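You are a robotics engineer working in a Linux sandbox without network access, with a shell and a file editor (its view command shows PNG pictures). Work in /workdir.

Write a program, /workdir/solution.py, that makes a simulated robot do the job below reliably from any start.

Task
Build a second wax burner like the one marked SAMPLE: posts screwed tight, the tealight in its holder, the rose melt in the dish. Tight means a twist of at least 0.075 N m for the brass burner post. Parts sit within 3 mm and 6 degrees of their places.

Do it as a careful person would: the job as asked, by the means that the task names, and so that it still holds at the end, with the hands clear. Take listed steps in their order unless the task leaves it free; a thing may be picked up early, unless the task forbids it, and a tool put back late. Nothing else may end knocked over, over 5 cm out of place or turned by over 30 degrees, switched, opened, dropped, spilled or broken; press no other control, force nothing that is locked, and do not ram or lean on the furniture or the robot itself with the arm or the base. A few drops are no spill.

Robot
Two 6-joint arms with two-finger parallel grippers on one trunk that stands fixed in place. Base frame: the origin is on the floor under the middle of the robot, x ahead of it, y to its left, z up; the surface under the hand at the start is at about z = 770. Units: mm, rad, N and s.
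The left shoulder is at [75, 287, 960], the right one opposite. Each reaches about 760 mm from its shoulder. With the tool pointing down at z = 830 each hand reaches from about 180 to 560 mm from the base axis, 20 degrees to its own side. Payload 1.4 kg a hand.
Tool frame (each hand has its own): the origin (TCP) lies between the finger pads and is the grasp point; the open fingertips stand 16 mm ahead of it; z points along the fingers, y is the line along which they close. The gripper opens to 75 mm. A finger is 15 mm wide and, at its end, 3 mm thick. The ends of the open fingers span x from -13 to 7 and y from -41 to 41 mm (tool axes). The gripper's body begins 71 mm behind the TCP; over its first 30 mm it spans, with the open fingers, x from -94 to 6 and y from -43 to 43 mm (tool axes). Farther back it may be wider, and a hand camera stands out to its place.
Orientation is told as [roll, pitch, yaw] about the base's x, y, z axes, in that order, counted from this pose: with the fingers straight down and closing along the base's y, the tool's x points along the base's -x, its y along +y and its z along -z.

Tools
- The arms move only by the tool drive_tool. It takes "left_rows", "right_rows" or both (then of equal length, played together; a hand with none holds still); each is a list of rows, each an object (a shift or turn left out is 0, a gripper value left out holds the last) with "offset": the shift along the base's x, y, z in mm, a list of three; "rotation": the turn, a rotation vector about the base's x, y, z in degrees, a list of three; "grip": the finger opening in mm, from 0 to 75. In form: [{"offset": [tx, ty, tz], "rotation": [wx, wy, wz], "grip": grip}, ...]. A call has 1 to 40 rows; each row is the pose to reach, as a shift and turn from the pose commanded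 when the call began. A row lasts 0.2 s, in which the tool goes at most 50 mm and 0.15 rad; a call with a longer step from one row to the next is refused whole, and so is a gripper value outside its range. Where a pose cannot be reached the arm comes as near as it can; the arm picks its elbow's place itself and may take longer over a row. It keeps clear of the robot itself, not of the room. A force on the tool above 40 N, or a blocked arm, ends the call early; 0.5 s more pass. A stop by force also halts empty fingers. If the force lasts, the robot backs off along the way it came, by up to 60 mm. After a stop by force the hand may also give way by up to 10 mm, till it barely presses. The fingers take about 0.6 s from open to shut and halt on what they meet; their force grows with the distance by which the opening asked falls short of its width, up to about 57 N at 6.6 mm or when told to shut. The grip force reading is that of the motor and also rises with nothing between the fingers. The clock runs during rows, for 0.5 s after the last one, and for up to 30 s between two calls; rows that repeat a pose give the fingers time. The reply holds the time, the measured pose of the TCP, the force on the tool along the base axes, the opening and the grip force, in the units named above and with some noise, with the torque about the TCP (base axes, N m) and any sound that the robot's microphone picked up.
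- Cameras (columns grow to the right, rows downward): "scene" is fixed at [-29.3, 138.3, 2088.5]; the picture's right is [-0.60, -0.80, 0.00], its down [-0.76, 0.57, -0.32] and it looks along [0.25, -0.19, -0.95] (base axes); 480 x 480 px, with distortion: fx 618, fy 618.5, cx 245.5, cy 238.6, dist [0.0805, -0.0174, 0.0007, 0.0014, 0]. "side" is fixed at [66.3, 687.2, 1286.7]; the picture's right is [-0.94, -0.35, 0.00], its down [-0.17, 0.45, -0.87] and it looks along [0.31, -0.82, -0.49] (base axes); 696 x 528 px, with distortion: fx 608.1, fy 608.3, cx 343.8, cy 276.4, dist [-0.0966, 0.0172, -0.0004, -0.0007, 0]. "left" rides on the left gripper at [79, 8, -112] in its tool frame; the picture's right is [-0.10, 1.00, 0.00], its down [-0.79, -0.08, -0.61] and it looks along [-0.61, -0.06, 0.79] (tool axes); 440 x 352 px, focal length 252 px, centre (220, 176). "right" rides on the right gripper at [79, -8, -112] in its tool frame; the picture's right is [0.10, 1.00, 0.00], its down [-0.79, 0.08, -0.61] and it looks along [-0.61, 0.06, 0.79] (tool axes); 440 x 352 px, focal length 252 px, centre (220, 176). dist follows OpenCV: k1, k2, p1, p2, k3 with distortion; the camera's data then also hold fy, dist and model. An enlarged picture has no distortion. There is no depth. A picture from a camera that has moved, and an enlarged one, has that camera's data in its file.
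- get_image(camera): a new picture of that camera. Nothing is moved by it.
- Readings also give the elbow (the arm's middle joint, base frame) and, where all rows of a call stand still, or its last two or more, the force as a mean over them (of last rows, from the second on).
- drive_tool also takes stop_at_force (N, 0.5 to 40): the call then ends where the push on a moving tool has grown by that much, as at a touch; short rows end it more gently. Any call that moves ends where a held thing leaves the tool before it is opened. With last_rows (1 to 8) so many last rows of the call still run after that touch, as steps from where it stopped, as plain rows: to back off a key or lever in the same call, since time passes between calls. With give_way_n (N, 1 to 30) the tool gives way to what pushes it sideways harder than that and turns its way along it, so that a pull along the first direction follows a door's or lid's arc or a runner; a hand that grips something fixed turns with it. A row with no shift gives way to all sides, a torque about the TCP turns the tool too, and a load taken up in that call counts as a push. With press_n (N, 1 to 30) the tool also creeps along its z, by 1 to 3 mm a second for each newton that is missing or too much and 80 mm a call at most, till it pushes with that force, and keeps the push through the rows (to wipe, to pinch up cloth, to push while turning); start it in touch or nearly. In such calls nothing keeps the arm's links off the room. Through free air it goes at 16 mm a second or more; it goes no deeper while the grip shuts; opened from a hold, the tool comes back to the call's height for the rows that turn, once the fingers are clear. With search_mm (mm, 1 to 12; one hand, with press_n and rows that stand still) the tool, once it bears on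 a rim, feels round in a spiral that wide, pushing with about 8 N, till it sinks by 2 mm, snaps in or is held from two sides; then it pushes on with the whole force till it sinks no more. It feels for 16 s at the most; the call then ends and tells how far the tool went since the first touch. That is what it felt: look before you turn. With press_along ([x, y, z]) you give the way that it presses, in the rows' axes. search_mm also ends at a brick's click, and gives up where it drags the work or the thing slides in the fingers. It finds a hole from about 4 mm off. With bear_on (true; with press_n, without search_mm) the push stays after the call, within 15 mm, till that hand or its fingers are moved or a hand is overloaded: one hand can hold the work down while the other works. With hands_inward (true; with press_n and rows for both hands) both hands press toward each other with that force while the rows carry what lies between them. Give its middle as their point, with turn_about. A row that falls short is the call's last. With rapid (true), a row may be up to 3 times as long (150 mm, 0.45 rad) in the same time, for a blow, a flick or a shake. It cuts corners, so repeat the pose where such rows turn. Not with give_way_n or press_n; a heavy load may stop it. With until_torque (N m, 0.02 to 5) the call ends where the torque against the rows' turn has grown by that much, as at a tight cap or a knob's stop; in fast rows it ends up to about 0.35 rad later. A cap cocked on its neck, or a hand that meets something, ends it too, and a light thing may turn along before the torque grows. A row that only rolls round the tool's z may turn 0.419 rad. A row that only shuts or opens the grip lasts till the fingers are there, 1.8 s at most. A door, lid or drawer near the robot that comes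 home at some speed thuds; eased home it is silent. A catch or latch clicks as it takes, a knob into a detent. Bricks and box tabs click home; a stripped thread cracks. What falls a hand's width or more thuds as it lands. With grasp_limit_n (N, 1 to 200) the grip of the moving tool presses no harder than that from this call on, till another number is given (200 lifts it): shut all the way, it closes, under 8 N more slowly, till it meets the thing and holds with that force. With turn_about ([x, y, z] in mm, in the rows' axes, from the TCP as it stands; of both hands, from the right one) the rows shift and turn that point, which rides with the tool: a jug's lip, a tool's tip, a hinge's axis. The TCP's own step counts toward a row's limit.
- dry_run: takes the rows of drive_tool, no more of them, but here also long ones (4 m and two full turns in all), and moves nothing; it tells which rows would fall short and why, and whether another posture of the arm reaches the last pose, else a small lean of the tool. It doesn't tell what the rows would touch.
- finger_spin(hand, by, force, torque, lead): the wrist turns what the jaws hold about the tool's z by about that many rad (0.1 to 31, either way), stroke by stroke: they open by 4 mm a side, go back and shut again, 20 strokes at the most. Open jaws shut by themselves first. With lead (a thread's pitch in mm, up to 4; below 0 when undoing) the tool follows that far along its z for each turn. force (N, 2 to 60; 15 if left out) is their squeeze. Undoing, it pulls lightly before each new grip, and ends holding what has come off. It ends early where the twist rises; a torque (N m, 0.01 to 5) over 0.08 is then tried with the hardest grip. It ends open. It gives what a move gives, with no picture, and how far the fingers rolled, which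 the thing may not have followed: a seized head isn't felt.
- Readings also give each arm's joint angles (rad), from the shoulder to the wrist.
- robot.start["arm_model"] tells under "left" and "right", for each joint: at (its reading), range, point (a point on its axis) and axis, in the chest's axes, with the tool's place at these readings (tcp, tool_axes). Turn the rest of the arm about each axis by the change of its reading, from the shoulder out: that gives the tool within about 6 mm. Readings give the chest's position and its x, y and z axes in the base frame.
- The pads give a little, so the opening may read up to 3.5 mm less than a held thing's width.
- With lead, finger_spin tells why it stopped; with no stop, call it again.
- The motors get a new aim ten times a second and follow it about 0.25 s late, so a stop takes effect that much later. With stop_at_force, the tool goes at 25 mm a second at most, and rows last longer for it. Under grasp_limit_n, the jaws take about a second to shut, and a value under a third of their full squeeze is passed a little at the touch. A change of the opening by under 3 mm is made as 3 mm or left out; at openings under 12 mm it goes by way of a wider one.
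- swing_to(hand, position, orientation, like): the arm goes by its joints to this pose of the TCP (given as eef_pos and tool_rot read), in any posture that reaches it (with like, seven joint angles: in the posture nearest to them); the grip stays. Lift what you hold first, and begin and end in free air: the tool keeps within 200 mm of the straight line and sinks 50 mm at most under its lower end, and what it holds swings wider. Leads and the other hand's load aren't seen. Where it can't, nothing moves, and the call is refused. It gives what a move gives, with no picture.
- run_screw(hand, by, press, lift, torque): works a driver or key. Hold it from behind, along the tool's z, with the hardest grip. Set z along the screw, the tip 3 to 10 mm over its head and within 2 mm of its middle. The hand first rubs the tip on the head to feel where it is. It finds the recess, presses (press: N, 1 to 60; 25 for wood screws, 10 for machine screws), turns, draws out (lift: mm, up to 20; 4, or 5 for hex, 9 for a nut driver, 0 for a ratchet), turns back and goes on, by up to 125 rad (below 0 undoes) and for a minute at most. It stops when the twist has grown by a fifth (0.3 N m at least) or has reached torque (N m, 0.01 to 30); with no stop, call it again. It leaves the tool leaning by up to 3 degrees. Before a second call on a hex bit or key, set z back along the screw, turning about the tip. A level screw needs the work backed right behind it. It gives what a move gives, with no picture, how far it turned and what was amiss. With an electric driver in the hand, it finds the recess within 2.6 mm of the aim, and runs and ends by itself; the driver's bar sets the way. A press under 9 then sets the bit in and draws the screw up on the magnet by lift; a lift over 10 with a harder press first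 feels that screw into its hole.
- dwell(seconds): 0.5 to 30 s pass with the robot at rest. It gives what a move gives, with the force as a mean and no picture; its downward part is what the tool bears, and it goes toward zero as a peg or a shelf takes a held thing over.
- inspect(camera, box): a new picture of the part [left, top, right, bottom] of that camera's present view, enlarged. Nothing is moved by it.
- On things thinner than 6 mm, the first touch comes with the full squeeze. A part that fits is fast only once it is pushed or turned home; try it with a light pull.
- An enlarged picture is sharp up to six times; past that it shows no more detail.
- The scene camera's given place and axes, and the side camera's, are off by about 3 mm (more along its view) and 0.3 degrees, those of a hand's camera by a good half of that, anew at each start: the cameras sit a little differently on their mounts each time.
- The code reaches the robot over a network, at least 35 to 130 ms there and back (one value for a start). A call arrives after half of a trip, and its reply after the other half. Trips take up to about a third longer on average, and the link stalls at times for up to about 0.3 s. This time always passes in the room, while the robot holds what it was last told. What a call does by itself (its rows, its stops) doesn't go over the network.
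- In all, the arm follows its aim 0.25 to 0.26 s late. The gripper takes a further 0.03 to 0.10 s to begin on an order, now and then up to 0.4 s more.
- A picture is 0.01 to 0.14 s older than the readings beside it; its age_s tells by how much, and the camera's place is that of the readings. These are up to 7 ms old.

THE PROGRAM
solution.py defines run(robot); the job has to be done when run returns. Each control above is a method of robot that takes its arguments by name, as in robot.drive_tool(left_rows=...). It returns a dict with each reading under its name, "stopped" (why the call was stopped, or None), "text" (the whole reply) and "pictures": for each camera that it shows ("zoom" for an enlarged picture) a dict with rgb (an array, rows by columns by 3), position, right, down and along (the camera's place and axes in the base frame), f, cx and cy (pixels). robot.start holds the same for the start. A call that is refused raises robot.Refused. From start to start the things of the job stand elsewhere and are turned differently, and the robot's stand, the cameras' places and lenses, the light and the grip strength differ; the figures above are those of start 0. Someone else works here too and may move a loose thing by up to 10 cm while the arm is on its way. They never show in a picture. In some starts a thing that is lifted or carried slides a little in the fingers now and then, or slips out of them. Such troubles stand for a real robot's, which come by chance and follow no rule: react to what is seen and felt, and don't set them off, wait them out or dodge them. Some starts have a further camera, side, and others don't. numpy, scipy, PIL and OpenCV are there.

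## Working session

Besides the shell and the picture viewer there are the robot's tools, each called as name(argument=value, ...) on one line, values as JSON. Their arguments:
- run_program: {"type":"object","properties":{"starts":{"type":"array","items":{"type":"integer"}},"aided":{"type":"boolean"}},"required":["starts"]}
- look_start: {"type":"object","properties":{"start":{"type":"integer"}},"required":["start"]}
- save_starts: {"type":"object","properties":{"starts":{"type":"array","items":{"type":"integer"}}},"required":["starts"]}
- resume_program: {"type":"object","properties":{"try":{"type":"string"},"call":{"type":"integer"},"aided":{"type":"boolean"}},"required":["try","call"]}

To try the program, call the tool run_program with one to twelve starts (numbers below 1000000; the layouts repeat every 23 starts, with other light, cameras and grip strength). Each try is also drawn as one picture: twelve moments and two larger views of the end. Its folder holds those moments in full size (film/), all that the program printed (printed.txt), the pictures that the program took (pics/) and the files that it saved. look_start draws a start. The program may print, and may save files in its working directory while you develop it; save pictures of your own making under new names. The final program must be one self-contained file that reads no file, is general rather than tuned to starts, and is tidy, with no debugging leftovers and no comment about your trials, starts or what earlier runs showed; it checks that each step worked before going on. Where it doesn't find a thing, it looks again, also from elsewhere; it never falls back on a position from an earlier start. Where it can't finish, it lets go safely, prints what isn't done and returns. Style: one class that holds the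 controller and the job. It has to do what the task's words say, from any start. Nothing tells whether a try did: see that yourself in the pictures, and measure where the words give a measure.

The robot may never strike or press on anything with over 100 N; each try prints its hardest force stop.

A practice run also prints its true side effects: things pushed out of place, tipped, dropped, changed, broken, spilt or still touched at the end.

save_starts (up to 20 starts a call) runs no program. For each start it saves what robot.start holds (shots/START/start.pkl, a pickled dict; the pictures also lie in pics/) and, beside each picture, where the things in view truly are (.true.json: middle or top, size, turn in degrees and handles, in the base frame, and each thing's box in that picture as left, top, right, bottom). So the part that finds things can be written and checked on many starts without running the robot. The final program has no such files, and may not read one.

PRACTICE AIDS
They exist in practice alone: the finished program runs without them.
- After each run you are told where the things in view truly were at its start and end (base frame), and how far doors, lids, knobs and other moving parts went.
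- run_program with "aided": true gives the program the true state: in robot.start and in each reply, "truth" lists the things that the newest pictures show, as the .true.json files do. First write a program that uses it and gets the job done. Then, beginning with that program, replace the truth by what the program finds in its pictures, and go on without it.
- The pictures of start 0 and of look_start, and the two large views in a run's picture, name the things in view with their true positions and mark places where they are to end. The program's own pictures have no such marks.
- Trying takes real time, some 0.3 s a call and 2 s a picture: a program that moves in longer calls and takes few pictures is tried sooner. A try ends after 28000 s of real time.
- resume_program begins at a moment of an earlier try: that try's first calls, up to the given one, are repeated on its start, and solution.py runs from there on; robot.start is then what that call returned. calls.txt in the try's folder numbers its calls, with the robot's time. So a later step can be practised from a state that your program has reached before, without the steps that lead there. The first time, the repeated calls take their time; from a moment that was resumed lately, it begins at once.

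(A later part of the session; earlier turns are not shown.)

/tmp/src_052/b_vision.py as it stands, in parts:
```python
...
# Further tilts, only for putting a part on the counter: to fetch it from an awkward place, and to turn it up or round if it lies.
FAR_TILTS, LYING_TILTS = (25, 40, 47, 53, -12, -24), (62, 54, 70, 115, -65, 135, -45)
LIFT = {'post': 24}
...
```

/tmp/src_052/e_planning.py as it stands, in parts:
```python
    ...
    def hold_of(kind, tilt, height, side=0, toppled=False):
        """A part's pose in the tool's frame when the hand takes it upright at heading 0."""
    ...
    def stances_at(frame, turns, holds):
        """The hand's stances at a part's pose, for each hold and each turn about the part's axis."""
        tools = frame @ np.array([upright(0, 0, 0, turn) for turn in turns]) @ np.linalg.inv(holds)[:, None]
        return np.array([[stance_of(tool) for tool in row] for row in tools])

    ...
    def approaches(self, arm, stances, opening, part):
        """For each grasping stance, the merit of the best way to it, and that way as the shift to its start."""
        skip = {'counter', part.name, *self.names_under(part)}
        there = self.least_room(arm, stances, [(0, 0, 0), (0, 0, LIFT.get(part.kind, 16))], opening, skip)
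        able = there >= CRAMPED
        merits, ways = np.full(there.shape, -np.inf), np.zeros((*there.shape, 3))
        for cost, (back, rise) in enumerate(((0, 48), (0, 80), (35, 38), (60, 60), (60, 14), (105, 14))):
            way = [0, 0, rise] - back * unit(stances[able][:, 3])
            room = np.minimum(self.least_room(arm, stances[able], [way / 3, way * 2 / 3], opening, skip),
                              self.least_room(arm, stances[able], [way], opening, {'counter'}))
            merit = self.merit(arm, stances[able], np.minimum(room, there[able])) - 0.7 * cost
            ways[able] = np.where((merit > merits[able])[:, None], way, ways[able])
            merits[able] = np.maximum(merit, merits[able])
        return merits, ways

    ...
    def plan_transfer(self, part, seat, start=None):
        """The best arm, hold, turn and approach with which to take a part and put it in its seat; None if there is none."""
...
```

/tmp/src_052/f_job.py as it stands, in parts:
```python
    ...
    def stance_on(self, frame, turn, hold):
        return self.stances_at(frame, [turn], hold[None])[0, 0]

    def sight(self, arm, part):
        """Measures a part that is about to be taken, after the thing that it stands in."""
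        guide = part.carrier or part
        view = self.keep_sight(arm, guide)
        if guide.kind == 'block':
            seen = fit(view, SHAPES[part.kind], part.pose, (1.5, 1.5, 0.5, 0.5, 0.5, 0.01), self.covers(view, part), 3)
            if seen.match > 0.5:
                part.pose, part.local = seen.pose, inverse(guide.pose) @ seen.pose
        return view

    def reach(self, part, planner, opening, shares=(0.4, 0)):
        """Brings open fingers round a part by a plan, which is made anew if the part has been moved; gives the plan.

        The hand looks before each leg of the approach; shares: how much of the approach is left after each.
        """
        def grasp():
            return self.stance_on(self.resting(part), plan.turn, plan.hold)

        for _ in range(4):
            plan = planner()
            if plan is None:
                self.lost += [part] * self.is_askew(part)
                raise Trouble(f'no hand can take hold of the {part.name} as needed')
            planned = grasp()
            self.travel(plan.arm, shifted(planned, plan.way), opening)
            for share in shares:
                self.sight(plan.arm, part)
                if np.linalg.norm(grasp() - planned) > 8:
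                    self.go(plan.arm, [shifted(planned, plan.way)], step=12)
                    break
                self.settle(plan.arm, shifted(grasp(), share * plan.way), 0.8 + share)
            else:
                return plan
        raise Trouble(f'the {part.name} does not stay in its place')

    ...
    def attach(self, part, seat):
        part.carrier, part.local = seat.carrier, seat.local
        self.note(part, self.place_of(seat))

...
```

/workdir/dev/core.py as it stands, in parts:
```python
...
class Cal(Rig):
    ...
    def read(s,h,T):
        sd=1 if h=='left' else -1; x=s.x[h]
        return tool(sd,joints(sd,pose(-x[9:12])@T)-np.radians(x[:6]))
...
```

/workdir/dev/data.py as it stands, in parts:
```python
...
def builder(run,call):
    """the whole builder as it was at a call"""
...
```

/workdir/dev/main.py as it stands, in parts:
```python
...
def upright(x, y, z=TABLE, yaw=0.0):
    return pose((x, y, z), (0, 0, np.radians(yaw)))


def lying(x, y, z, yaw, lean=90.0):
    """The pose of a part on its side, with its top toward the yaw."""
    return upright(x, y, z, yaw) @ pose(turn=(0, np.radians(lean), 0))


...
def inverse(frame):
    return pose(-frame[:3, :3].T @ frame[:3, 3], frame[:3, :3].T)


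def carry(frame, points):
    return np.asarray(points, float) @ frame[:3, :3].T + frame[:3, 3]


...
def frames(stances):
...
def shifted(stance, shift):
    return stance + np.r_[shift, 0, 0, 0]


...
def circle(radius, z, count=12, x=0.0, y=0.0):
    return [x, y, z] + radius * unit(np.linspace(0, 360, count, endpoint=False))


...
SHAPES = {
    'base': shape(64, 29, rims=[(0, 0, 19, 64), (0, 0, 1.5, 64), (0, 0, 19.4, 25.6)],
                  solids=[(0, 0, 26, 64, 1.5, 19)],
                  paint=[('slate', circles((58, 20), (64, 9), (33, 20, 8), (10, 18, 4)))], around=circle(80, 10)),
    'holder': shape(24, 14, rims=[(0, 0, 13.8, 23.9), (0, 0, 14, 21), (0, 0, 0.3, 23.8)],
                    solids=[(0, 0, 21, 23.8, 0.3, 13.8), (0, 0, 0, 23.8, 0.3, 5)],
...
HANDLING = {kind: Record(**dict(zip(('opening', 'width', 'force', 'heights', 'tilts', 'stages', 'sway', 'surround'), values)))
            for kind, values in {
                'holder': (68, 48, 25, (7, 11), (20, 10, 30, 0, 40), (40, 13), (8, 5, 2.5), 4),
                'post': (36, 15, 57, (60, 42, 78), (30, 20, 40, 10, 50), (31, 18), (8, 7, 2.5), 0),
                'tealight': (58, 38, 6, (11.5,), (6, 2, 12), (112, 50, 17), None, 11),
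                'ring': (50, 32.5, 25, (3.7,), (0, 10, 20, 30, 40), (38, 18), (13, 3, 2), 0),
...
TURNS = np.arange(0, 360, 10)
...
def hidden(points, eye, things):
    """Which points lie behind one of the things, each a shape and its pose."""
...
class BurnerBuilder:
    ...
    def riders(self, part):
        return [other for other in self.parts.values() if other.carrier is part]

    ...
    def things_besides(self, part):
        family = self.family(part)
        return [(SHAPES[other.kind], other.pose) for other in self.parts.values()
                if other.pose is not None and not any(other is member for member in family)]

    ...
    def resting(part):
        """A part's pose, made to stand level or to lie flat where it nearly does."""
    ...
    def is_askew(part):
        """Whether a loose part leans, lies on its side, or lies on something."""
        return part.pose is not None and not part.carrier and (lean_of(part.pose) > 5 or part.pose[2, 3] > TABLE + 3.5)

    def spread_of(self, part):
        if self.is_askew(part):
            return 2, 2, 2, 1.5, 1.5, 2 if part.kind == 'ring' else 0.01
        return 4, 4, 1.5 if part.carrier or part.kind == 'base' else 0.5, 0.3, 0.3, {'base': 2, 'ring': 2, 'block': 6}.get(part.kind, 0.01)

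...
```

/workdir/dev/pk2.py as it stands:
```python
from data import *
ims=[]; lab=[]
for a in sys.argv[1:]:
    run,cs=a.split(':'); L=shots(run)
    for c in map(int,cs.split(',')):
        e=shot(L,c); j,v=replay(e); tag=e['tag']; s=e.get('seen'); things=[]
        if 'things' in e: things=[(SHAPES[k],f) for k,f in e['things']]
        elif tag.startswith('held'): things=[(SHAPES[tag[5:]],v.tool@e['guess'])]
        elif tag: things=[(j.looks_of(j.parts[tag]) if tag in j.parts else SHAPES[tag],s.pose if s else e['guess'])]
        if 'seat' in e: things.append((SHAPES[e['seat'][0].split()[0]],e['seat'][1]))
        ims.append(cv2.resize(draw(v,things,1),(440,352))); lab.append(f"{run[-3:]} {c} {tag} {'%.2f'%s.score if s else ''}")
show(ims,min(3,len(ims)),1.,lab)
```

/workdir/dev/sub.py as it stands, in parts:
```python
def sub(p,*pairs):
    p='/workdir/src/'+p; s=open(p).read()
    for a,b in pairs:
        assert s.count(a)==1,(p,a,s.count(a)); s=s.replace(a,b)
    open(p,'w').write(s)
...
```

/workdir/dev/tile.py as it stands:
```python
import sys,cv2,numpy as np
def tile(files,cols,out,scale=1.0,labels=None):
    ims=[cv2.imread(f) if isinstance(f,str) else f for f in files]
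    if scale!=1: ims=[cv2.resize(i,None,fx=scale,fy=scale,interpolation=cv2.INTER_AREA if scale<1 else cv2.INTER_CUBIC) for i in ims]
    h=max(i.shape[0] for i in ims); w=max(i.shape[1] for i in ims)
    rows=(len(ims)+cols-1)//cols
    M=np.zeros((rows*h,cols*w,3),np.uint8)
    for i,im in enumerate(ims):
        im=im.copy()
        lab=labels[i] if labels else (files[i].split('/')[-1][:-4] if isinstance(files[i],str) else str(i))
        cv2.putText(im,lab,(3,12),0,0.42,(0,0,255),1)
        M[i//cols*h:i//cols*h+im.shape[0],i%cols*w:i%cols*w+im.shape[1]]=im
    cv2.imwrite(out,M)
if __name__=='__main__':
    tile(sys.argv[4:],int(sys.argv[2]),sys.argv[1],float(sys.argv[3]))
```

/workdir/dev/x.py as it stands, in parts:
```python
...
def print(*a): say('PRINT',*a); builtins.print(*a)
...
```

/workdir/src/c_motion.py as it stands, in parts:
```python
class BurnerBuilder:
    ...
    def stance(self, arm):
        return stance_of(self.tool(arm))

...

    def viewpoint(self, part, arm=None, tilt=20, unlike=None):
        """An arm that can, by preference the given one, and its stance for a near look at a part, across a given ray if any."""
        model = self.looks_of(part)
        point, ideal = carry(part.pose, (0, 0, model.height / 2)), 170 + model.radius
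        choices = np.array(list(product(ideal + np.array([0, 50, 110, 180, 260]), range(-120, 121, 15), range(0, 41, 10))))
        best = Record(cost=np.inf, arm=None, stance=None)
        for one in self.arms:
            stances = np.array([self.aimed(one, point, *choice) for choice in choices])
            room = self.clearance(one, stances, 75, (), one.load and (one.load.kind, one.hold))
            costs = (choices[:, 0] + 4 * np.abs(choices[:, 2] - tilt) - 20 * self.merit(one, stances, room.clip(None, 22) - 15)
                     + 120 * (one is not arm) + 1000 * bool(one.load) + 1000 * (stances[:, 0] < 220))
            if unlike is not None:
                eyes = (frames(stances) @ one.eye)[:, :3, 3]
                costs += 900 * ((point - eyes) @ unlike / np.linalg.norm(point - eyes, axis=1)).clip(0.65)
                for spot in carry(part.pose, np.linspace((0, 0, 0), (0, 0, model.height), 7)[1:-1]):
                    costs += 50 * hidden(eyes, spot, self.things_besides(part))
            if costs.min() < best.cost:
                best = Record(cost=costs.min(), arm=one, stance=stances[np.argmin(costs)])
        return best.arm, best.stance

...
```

View /workdir/dev/t.png

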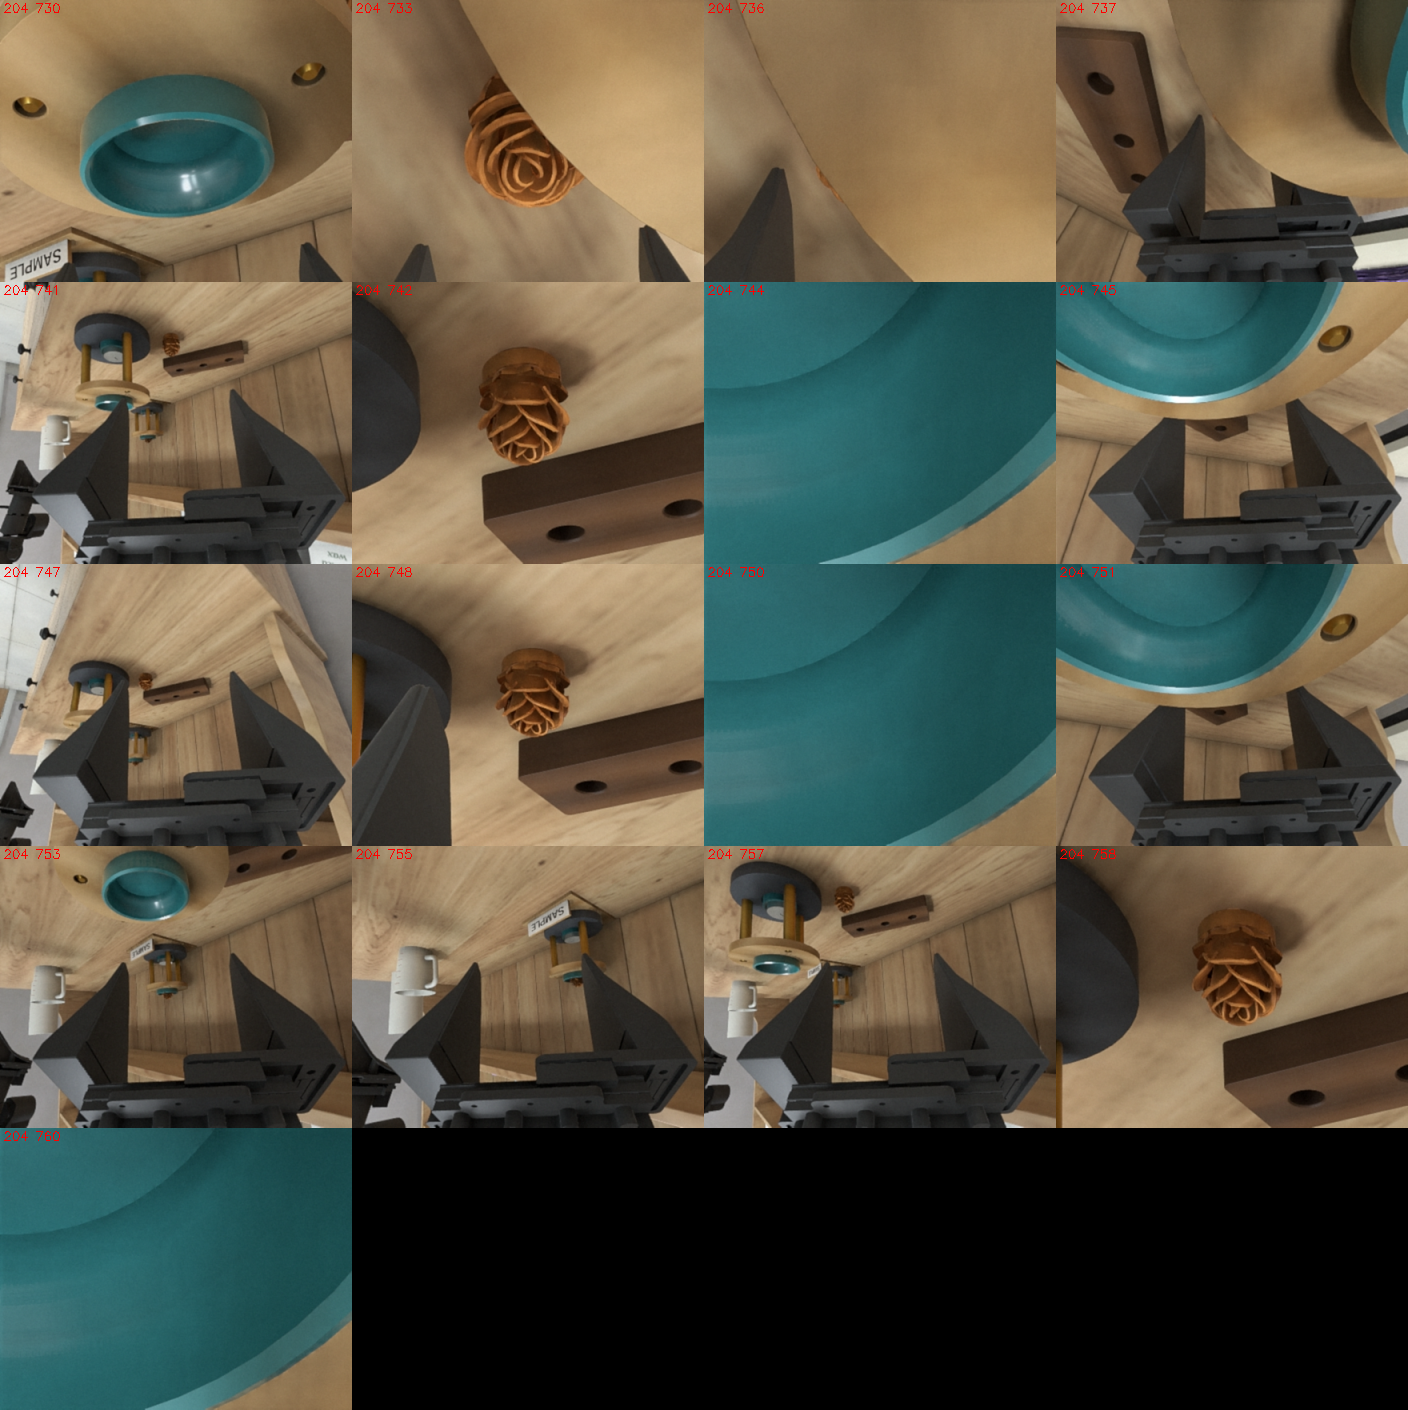

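```bash
cd /workdir/dev; cat > /tmp/e.py <<'E'
from sub import sub
sub('c_motion.py',
('''            if unlike is not None:
                eyes = (frames(stances) @ one.eye)[:, :3, 3]
                costs += 900 * ((point - eyes) @ unlike / np.linalg.norm(point - eyes, axis=1)).clip(0.65)
                for spot in carry(part.pose, np.linspace((0, 0, 0), (0, 0, model.height), 7)[1:-1]):
                    costs += 50 * hidden(eyes, spot, self.things_besides(part))
''','''            costs += (600 if unlike is None else 250) * self.screened(one, stances, part)
            if unlike is not None:
                rays = point - (frames(stances) @ one.eye)[:, :3, 3]
                costs += 900 * (rays @ unlike / np.linalg.norm(rays, axis=1)).clip(0.65)
'''),
('''    def viewpoint(self, part''','''    def screened(self, arm, stances, part):
        """For each stance, the share of a loose part that other things hide from the hand's camera."""
        model, eyes = SHAPES[part.kind], (frames(stances) @ arm.eye)[..., :3, 3]
        spots = circle(0.6 * model.radius, 0, 6) + np.outer(np.linspace(0.2, 0.9, 6), (0, 0, model.height))
        covers = [] if part.carrier else self.things_besides(part)
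        return np.mean([hidden(eyes, spot, covers) for spot in carry(part.pose, spots)], 0)

    def viewpoint(self, part'''))
sub('e_planning.py',
('''            merit = self.merit(arm, stances[able], np.minimum(room, there[able])) - 0.7 * cost
''','''            unseen = sum(self.screened(arm, stances[able] + np.c_[share * way, 0 * way], part) for share in (1, 0.4))
            merit = self.merit(arm, stances[able], np.minimum(room, there[able])) - 0.7 * cost - 6 * unseen
'''))
sub('f_job.py',
('''                self.lost += [part] * self.is_askew(part)
''','''                if self.is_askew(part):
                    self.lost.append(part)
'''),
('''        """Measures a part that is about to be taken, after the thing that it stands in."""
        guide = part.carrier or part
''','''        """Measures a part that is about to be taken, after the thing that it stands in, unless it is hidden from here."""
        guide = part.carrier or part
        if self.screened(arm, self.stance(arm), part) > 0.55:
            return
'''),
('''                part.pose, part.local = seen.pose, inverse(guide.pose) @ seen.pose
        return view
''','''                part.pose, part.local = seen.pose, inverse(guide.pose) @ seen.pose
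'''))
E
PYTHONPATH=. python3 /tmp/e.py; ./mk; grep -n "self.sight(" ../src/*.py
cat > /tmp/q.py <<'E'
from data import *
import time
j=builder('054_start1204',730); p=j.parts['rose']
j.attach(j.parts['dish'],Record(carrier=j.parts['ring'],local=upright(0,0,-.4)))
for a in j.arms: a.load=None
seat=Record(carrier=j.parts['dish'],local=upright(0,0,4))
t=time.time(); pl=j.plan_transfer(p,seat); s=j.stance_on(p.pose,pl.turn,pl.hold); print(time.time()-t,pl.arm.name,s,pl.way,pl.merit,[j.screened(pl.arm,shifted(s,k*pl.way),p) for k in (1,.4,0)])
a,s=j.viewpoint(p,j.arms[0]); print(a.name,s,j.screened(a,s,p))
for run,c,n in (('054_start1198',683,'tealight'),('054_start1205',373,'post 3')):
    j=builder(run,c); p=j.parts[n]
    for a in j.arms: a.load=None
    P={'tealight':([299.4,100.6,789.8],[-.98,.19]),'post 3':([536.6,112.7,799.3],[.55,-.84])}[n]
    p.carrier=None; p.pose=lying(*P[0],np.degrees(np.arctan2(P[1][1],P[1][0])))
    for rep in range(2):
      for tilt in (45,54,62,70,80,90,100,115,135,-45,-54,-65,-80,-90,-100,-115):
        H=np.array([j.hold_of(p.kind,tilt,h,0,True) for h in HANDLING[p.kind].heights+((20,) if p.kind=='post' else ())]); S=j.stances_at(j.resting(p),TURNS,H); out=[]
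        for a in j.arms:
            m,w=j.approaches(a,S,HANDLING[p.kind].opening,p); k=np.unravel_index(np.argmax(m),m.shape)
            if np.isfinite(m.max()): out.append((a.name,k[0],m.max().round(),S[k].round()))
        if out: print(n,rep,tilt,*[x for o in out for x in o])
      if p.kind!='post': break
      o=[q for q in j.riders(j.parts['block'])][0]; o.carrier=None; o.pose=upright(300,-300)
E
PYTHONPATH=.:$PYTHONPATH python3 /tmp/q.py
```

```text
2104 solution.py
../src/f_job.py:35:                self.sight(plan.arm, part)
0.4782884120941162 left [443.03 161.78 801.04  80.     5.    -0.  ] [ 0.  0. 48.] 17.846831590275016 [np.float64(0.0), np.float64(0.0), np.float64(0.0)]
left [367.75 175.72 940.03 -15.    20.     0.  ] 0.0
tealight 0 80 right 0 12.0 [287. 105. 799. 171. -10.  10.]
tealight 0 90 right 0 13.0 [288. 103. 799. 169.  -0.   0.]
tealight 0 100 right 0 13.0 [290. 102. 799. 169.  10.   0.]
tealight 0 -80 left 0 15.0 [287. 103. 799. -11.  10.   0.] right 0 14.0 [287. 103. 799. -11.  10.   0.]
tealight 0 -90 left 0 12.0 [288. 103. 799. -11.   0.   0.] right 0 11.0 [288. 103. 799. -11.   0.   0.]
tealight 0 -100 left 0 10.0 [289. 101. 799.  -9. -10.  10.] right 0 9.0 [289. 101. 799.  -9. -10.  10.]
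tealight 0 -115 left 0 2.0 [292. 101. 798.  -6. -25.  11.] right 0 2.0 [292. 101. 798.  -6. -25.  11.]
post 3 1 135 left 2 -1.0 [575.  57. 807. -47.  44. -14.]Traceback (most recent call last):
  File "/tmp/q.py", line 22, in <module>
    o=[q for q in j.riders(j.parts['block'])][0]; o.carrier=None; o.pose=upright(300,-300)
      ~~~~~~~~~~~~~~~~~~~~~~~~~~~~~~~~~~~~~~~^^^
IndexError: list index out of range
```

```bash
cd /workdir/dev; sed -i 's/(62, 54, 70, 115, -65, 135, -45)/(62, 54, 70, 115, -65, -85, 135, -45)/' ../src/b_vision.py; ./mk; ./lg ../runs/054_start1197 | sed -n '/DROP/,/fallen 238/p' | cut -c1-130; echo;  ./lg ../runs/054_start1207 | sed -n '/install holder/,/screw post/p' | cut -c1-130 | grep -v '^ ~'; ./lg ../runs/054_start1207 | grep ' block ' | cut -c1-100 | tail -6
```

```text
2104 solution.py
DROP post row 2 [579. 173. 831.]
 STOP 202 the held thing left the tool [0.01, -0.09, 0] [2.5, -0.5, -0.8]
202 !!! go Trouble(the left arm was stopped: the held thing left the tool)
202 383s mount_post 
202 383s put left seat:base
209 !!! settle Trouble(the left hand is held up by something)
209 397s mount_post 
209 397s put left seat:[402.64 -85.13]
213 !!! settle Trouble(the left hand is held up by something)
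213 405s let_go left
217 409s search 
221 419s spot_fallen post 1
 fallen 225 False
227 430s spot_fallen post 1
 fallen 232 False
234 453s spot_fallen post 1
 fallen 238 (array([ 443. , -170.1, 778.4]), array([-0.64, 0.77, -0.01]), array([ 0.5, -2.1, 0.1]))

162 292s install holder
162 292s pick holder seat:base
 . 166 l holder Mz 0.02 0.80 0.80 1.00 [-1.7 0.5 -0.7] 0.0
 . 169 l holder Mz -0.02 0.58 0.79 1.00 [-2.2 0.9 -0.9] 0.0
 plan left [555. -93. 791. -50. 40. -0.] [-22. 27. 38.] 26 
 clasp 172 holder 46.8
 h 176 holder [ 4.8 -0. 16.7] ax [-0.64 0. -0.77] m0.92 lean 0.7 [-0.9 1.3 0.6] open 46.8
176 319s put left seat:base
 . 180 l base Mz -0.01 0.68 0.68 0.85 [0.8 0.7 0.7] 28.9
 h 181 holder [ 4.9 -0.1 16.7] ax [-0.65 0. -0.76] m0.83 lean 0.1 [-1.1 2.9 1.6] open 46.8
 . 189 l base Mz 0.02 0.84 0.84 0.74 [0.6 0.1 0.6] 28.8
 h 190 holder [ 4.9 -0.1 16.7] ax [-0.64 0. -0.77] m0.89 lean 0.3 [-0.7 2.4 0.8] open 46.8
 . 199 l base Mz -0.01 0.82 0.82 0.68 [0.2 1. 0.3] 28.7
 press 199 miss [1. 0.6] off [ 1.2 0.4 -0.1] m0.73 true [ 3. -2. 797.]
 lower 199 True [ 1.6 -0.6 3.4] drop 5.2 [-2.9, 2.2, 5.1]
 . 204 l base Mz 0.01 0.66 0.66 0.93 [0.3 0.8 1. ] 28.8
 s 205 holder (array([ 1. , -1.4, 2.3]), 3.9) [-0.6 1.2 -0.2]
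 sits holder False
205 !!! install Trouble(the holder does not sit right)
205 362s search 
209 371s spot_fallen holder
 fallen 213 (array([370.4, -28.2, 789.7]), array([-0.1 , 0.07, 0.99]), array([-0.3, -0.6, 0.7]))
213 375s install holder
 . 216 r base Mz 0.01 0.69 0.69 0.99 [0.4 1.1 0.4] 28.7
 s 217 holder None 
 sits holder False
217 389s pick holder seat:base
 . 221 l holder Mz 0.0 0.85 0.85 1.00 [ 1. -0.8 0.3] 0.1
 . 223 l holder Mz 0.01 0.84 0.84 1.00 [ 0.6 -0.8 0.2] 0.1
 plan left [368. -26. 814. -40. 6. 0.] [ 0. 0. 48.] 22 
 clasp 226 holder 46.4
 h 230 holder [-0.1 -0.1 22.5] ax [ 0. 0.01 -1. ] m0.86 lean 6.2 [0.1 0.5 0.4] open 46.4
230 413s put left seat:base
 . 235 l base Mz -0.01 0.85 0.85 0.70 [1.9 0.8 0.6] 28.8
 h 236 holder [-0. -0.2 22.4] ax [-0. 0.02 -1. ] m0.89 lean 0.6 [ 0.9 1.3 -0.1] open 46.4
 . 240 l base Mz -0.03 0.88 0.88 0.64 [ 1.2 -0.2 0.4] 28.7
 h 241 holder [ 0.1 -0.2 22.2] ax [-0. 0.02 -1. ] m0.93 lean 0.3 [-0.5 0.1 -0. ] open 46.4
 . 248 l base Mz 0.0 0.90 0.90 0.66 [ 1.2 -0.1 0.4] 28.7
 press 248 miss [ 1.9 -4.1] off [ 0.3 -2.1 4.2] m0.86 true [ 1. -2. 797.]
 . 254 l base Mz -0.01 0.86 0.86 0.64 [1.6 0.1 0.4] 28.7
 press 254 miss [ 3.8 -3.6] off [ 2. -1.6 4.3] m0.83 true [ 3. -2. 797.]
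 . 260 l base Mz -0.05 0.90 0.90 0.57 [ 1.4 -0. 0.4] 28.7
 press 260 miss [-0.1 0.5] off [-0.3 0.7 0.4] m0.75 true [ 0. 1. 793.]
 lower 260 True [-1. 1.8 0.6] drop 0.0 [0.9, -0.2, 1.1]
 . 265 l base Mz 0.02 0.74 0.74 0.85 [ 1.1 -0. 0.4] 28.7
 s 266 holder (array([-0. , 1.5, 1.5]), 0.8) [0.5 0.2 1.5]
 sits holder True
266 474s mount_post 
266 474s pick post 1 seat:base
 . 269 l block Mz -0.09 0.57 0.60 0.61 [0. 1.6 0. ] 84.6
 . 273 l block Mz 0.02 0.73 0.73 0.71 [-0.5 0.8 0. ] 84.4
 plan left [472. 98. 837. -16. 30. -0.] [ 0. 0. 80.] 29 
 clasp 278 post 13.6
 h 282 post 1 [33.6 0.3 61.7] ax [-0.51 -0.01 -0.86] m0.68 lean 0.9 [ 2.5 1.7 16. ] open 13.6
282 501s put left seat:base
 STOP 283 stopped in row 9 (left hand): the held thing left the tool; the commanded pose is now the measured one [-0.04, 0.01, -0.
283 !!! go Trouble(the left arm was stopped: stopped in row 9 (left hand): the held thing left the tool; the commanded pose is now
283 505s let_go left
284 506s search 
288 512s spot_fallen post 1
 fallen 292 (array([479.2, 190.2, 774.3]), array([0.01, 0.01, 1. ]), array([ 0.6, 2.7, -1.7]))
292 516s mount_post 
292 516s pick post 1 seat:base
 . 295 l post 1 Mz 0.0 0.71 0.71 0.41 [ -0.9 -18.3 -2.7] -0.0
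 . 298 l post 1 Mz -0.04 None None None
 . 299 l post 1 Mz -0.04 0.54 0.54 0.56 [-1.9 1.4 -6. ] -0.0
 . 300 l post 1 Mz -0.04 0.46 0.46 0.63 [-0. 8.4 -6. ] -0.0
 . 303 l post 1 Mz 0.03 0.77 0.77 0.73 [ 7.2 1.2 -5.7] -0.0
 . 306 l post 1 Mz -0.03 0.73 0.73 0.76 [ 5.9 -0.3 -5.8] -0.0
 . 308 l post 1 Mz -0.06 0.86 0.86 0.77 [10.3 -0.4 -5.1] -0.0
 plan left [461. 77. 833. 0. 30. -0.] [ 0. 0. 80.] 28 
 clasp 314 post 12.4
 h 318 post 1 [36.5 1.1 52.9] ax [-0.56 -0.01 -0.83] m0.65 lean 4.7 [ 9.2 1.6 -6.5] open 12.4
318 573s put left seat:base
 . 322 l base Mz -0.02 0.73 0.73 0.73 [ 0.7 -1.3 1.1] 28.5
 h 323 post 1 [36.2 1.1 52.2] ax [-0.55 -0.02 -0.84] m0.75 lean 1.3 [-2.5 -6.5 -5.7] open 12.4
 . 331 l base Mz -0.01 0.71 0.71 0.78 [-0.2 -1.2 0.6] 28.5
 h 332 post 1 [36.2 0.8 51.6] ax [-0.54 -0.01 -0.84] m0.79 lean 0.6 [-3.1 -6.3 -4.4] open 12.4
 stud 337 1.00
 stud 342 0.00 sunk 5.6 aside 0.4 r -8.8 0.0
346 617s screw post 1 
 . 273 l block Mz 0.02 0.73 0.73 0.71 [-0.5 0.8 0. ] 84.4
 . 461 l block Mz 0.02 0.67 0.67 0.82 [-1.3 0.3 -0.3] 88.1
 . 464 l block Mz 0.01 0.72 0.72 0.66 [-1.2 0.1 -0. ] 87.8
 . 470 l block Mz 0.01 0.70 0.70 0.86 [-1.3 0.4 0.1] 88.3
 . 608 l block Mz 0.0 0.79 0.79 0.63 [-0.5 0.8 -0. ] 85.8
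 . 611 l block Mz -0.01 0.77 0.77 0.94 [-0.5 1.5 -0.5] 86.1
```

```bash
cd /workdir/dev; PYTHONPATH=.:$PYTHONPATH python3 pk2.py 054_start1207:273,282,318,323,470 054_start1197:201; ./lg ../runs/054_start1197 | grep -B6 'DROP' | cut -c1-130; cat > /tmp/q.py <<'E'
from data import *
import re
for run in sorted(glob.glob('/workdir/runs/0[45]*')):
    try: log=open(run+'/log.txt').read().split('\n')
    except: continue
    last=None
    for l in log:
        m=re.match(r'\s+h (\d+) (post \d|\w+) \[(.*?)\] ax.*lean \S+ \[(.*?)\]',l)
        if 'pick' in l: last=None
        if m:
            h=np.array(m[3].split(),float); e=np.array(m[4].split(),float)
            if abs(e[2])>4 and m[2].startswith('post'): print(run[-14:],l[:110])
E
PYTHONPATH=.:$PYTHONPATH python3 /tmp/q.py
```

```text
 . 190 l block Mz 0.0 0.76 0.76 0.84 [-1.3 -0.6 -1.7] 82.5
 ~ 195 z818 [ 0. -0.2 -0.9] [-0.2, 0.3, -0.9]
 plan left [603. 211. 817. -7. 50. -0.] [-35. 5. 38.] 22 
 clasp 196 post 14.0
 h 200 post 1 [30. -0.1 28.7] ax [-0.77 -0. -0.64] m0.99 lean 0.5 [ 1. -1.9 -0.7] open 14.0
200 380s put left seat:base
DROP post row 2 [579. 173. 831.]
/042_start1003   h 460 post 2 [31.5  0.2 57.4] ax [-0.5  -0.01 -0.86] m0.71 lean 0.7 [ 2.7  1.4 -4.1] open 14.0
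/050_start1114   h 264 post 1 [34.4  0.3 30.3] ax [-0.77  0.   -0.64] m0.77 lean 0.8 [ 1.3  1.1 12.4] open 13.9
/050_start1116   h 361 post 2 [33.4  0.1 29.2] ax [-0.77 -0.01 -0.64] m0.71 lean 0.8 [ 4.7  3.3 13.7] open 13.9
/052_start1163   h 629 post 2 [30.8  0.6 57.2] ax [-0.5  -0.01 -0.87] m0.78 lean 0.6 [ 2.6 -0.7 -4.1] open 14.0
/053_start1190   h 244 post 1 [38.4  0.  34.9] ax [-0.77  0.   -0.64] m0.74 lean 1.2 [ 1.2  2.  13.8] open 14.0
/054_start1197   h 252 post 1 [45.3  0.8 50.7] ax [-0.88  0.   -0.47] m0.79 lean 89.5 [  0.8  -5.  -11.2] open 13.8
/054_start1207   h 282 post 1 [33.6  0.3 61.7] ax [-0.51 -0.01 -0.86] m0.68 lean 0.9 [ 2.5  1.7 16. ] open 13.6
/054_start1207   h 318 post 1 [36.5  1.1 52.9] ax [-0.56 -0.01 -0.83] m0.65 lean 4.7 [ 9.2  1.6 -6.5] open 12.4
/054_start1207   h 323 post 1 [36.2  1.1 52.2] ax [-0.55 -0.02 -0.84] m0.75 lean 1.3 [-2.5 -6.5 -5.7] open 12.4
/054_start1207   h 332 post 1 [36.2  0.8 51.6] ax [-0.54 -0.01 -0.84] m0.79 lean 0.6 [-3.1 -6.3 -4.4] open 12.4Traceback (most recent call last):
  File "/workdir/dev/pk2.py", line 6, in <module>
    e=shot(L,c); j,v=replay(e); tag=e['tag']; s=e.get('seen'); things=[]
  File "/workdir/dev/data.py", line 46, in shot
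    def shot(L,c): return [e for e in L if e['call']==c][0]
                          ~~~~~~~~~~~~~~~~~~~~~~~~~~~~~~^^^
IndexError: list index out of range
```

View /workdir/dev/t.png

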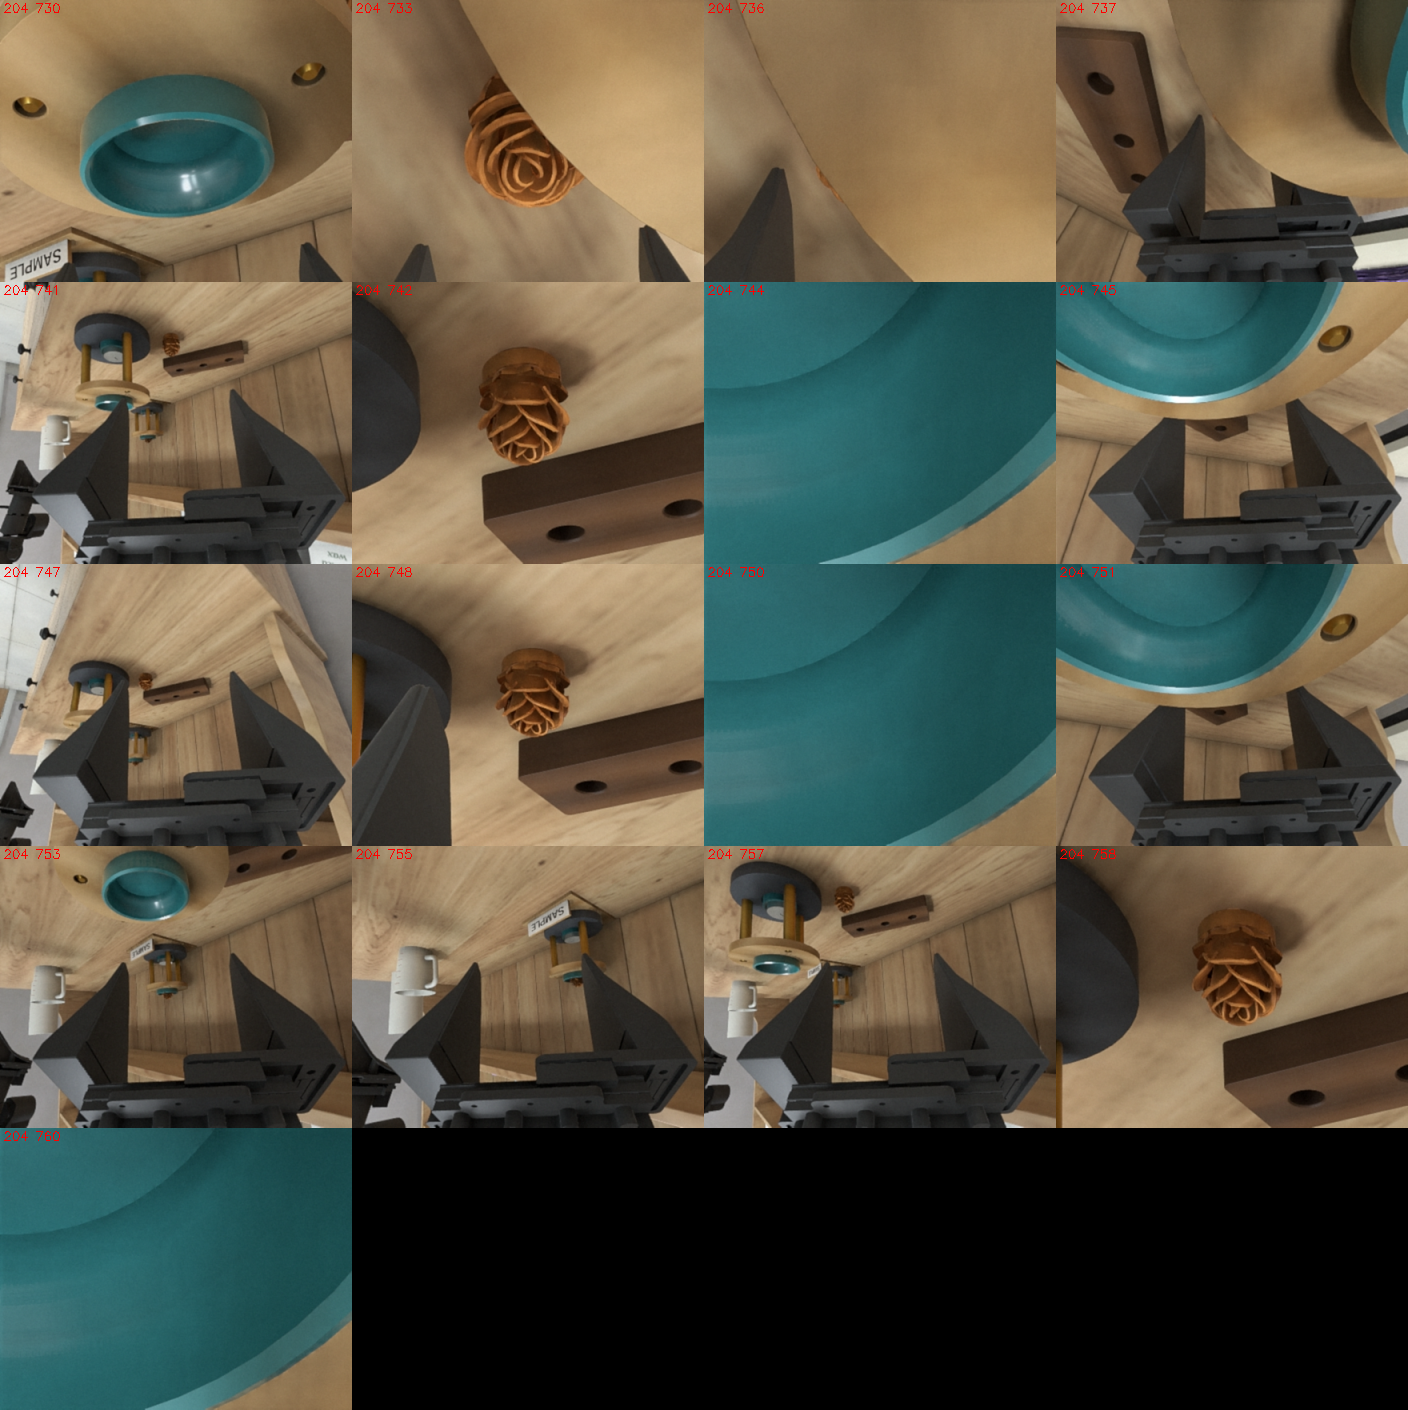

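```bash
cd /workdir/dev; PYTHONPATH=.:$PYTHONPATH python3 pk2.py 054_start1207:282 050_start1114:264 050_start1116:361 053_start1190:244 054_start1197:200 054_start1207:474 2>&1 | tail -1;  ./lg ../runs/053_start1190 | grep -A12 'h 244' | cut -c1-130; ./lg ../runs/054_start1207 | grep ' h 4' | head -2
```

```text
IndexError: list index out of range
 h 244 post 1 [38.4 0. 34.9] ax [-0.77 0. -0.64] m0.74 lean 1.2 [ 1.2 2. 13.8] open 14.0
244 449s put right seat:base
 ~ 247 z878 [-0.5 -0.3 1.4] [-2.7, -1.4, -1.1]
 . 248 r base Mz 0.03 0.66 0.66 0.81 [-2.3 0.9 1.5] -35.9
 h 249 post 1 [50.1 -0.1 45. ] ax [-0.77 0.01 -0.64] m0.83 lean 0.3 [-0.9 2.9 -2. ] open 14.0
249 !!! put Trouble(the place for the post 1 has shifted)
249 461s mount_post 
249 461s put right seat:base
 ~ 252 z893 [-0.1 0.3 -0.3] [0.6, 1.6, -1.6]
 . 253 r base Mz 0.0 None None None
 h 254 post 1 [50.2 0.1 45.1] ax [-0.76 0. -0.65] m0.84 lean 0.4 [ 2.7 0. -2.6] open 14.0
 ~ 259 z895 [-0.4 0.4 0.1] [1.1, 0.5, -1.7]
 ~ 261 z882 [0.5 0.4 0. ] [-0.4, 0.8, -0.1]
 h 477 post 2 [29.9 -0.2 55. ] ax [-0.49 0.01 -0.87] m0.84 lean 0.2 [ 0.7 1.8 -1.9] open 13.6
 h 481 post 2 [29.5 -0.4 55.2] ax [-0.48 0.01 -0.88] m0.85 lean 0.8 [-0.2 0.3 -0.8] open 13.6
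```

```bash
cd /workdir; ls; ls src dev; wc -l src/*; grep -n "LIFT" src/*.py
```

```text
__pycache__
dev
pics
runs
shots
solution.py
src
start0
dev:
__pycache__
body_body.py
bodyfit.py
brief
cal.pkl
cal.py
cal14.pkl
cal2.pkl
calx.pkl
cams.py
collect.py
core.py
data.py
dims.py
drops_body.py
err15.pkl
fit1.py
fit2.py
g15.pkl
gather.py
gfit.py
hist.py
hold_body.py
hook.py
hyst.py
ins_body.py
job.py
kin.py
lay.pkl
lay.py
lay2.py
lg
m_left.png
m_scene.png
m_side.png
main.py
meas.py
mk
mklay.py
mkx
mock.py
mon
mont.py
mover.py
near.py
o1.txt
o2.txt
ov.py
peek.py
pk.py
pk2.py
pk3.py
plantest.py
plot.py
reach.py
reach2.py
rect.py
rest_body.py
rose_body.py
seen.pkl
seen2.pkl
stiff.py
sub.py
survey.py
t.png
t.py
t1.py
t2.png
t2.py
t3.py
t4.py
t5.py
t6.py
t7.py
t8.py
t9.py
tight.py
tile.py
tones.py
tp.py
trace.py
x.py

src:
a_geometry.py
b_vision.py
c_motion.py
d_finding.py
e_planning.py
f_job.py
   250 src/a_geometry.py
   444 src/b_vision.py
   341 src/c_motion.py
   322 src/d_finding.py
   260 src/e_planning.py
   487 src/f_job.py
  2104 total
src/b_vision.py:115:LIFT = {'post': 24}
src/e_planning.py:65:        there = self.least_room(arm, stances, [(0, 0, 0), (0, 0, LIFT.get(part.kind, 16))], opening, skip)
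src/f_job.py:60:        for rise in np.linspace(0, LIFT.get(part.kind, 16) + 2, 4)[1:]:
```

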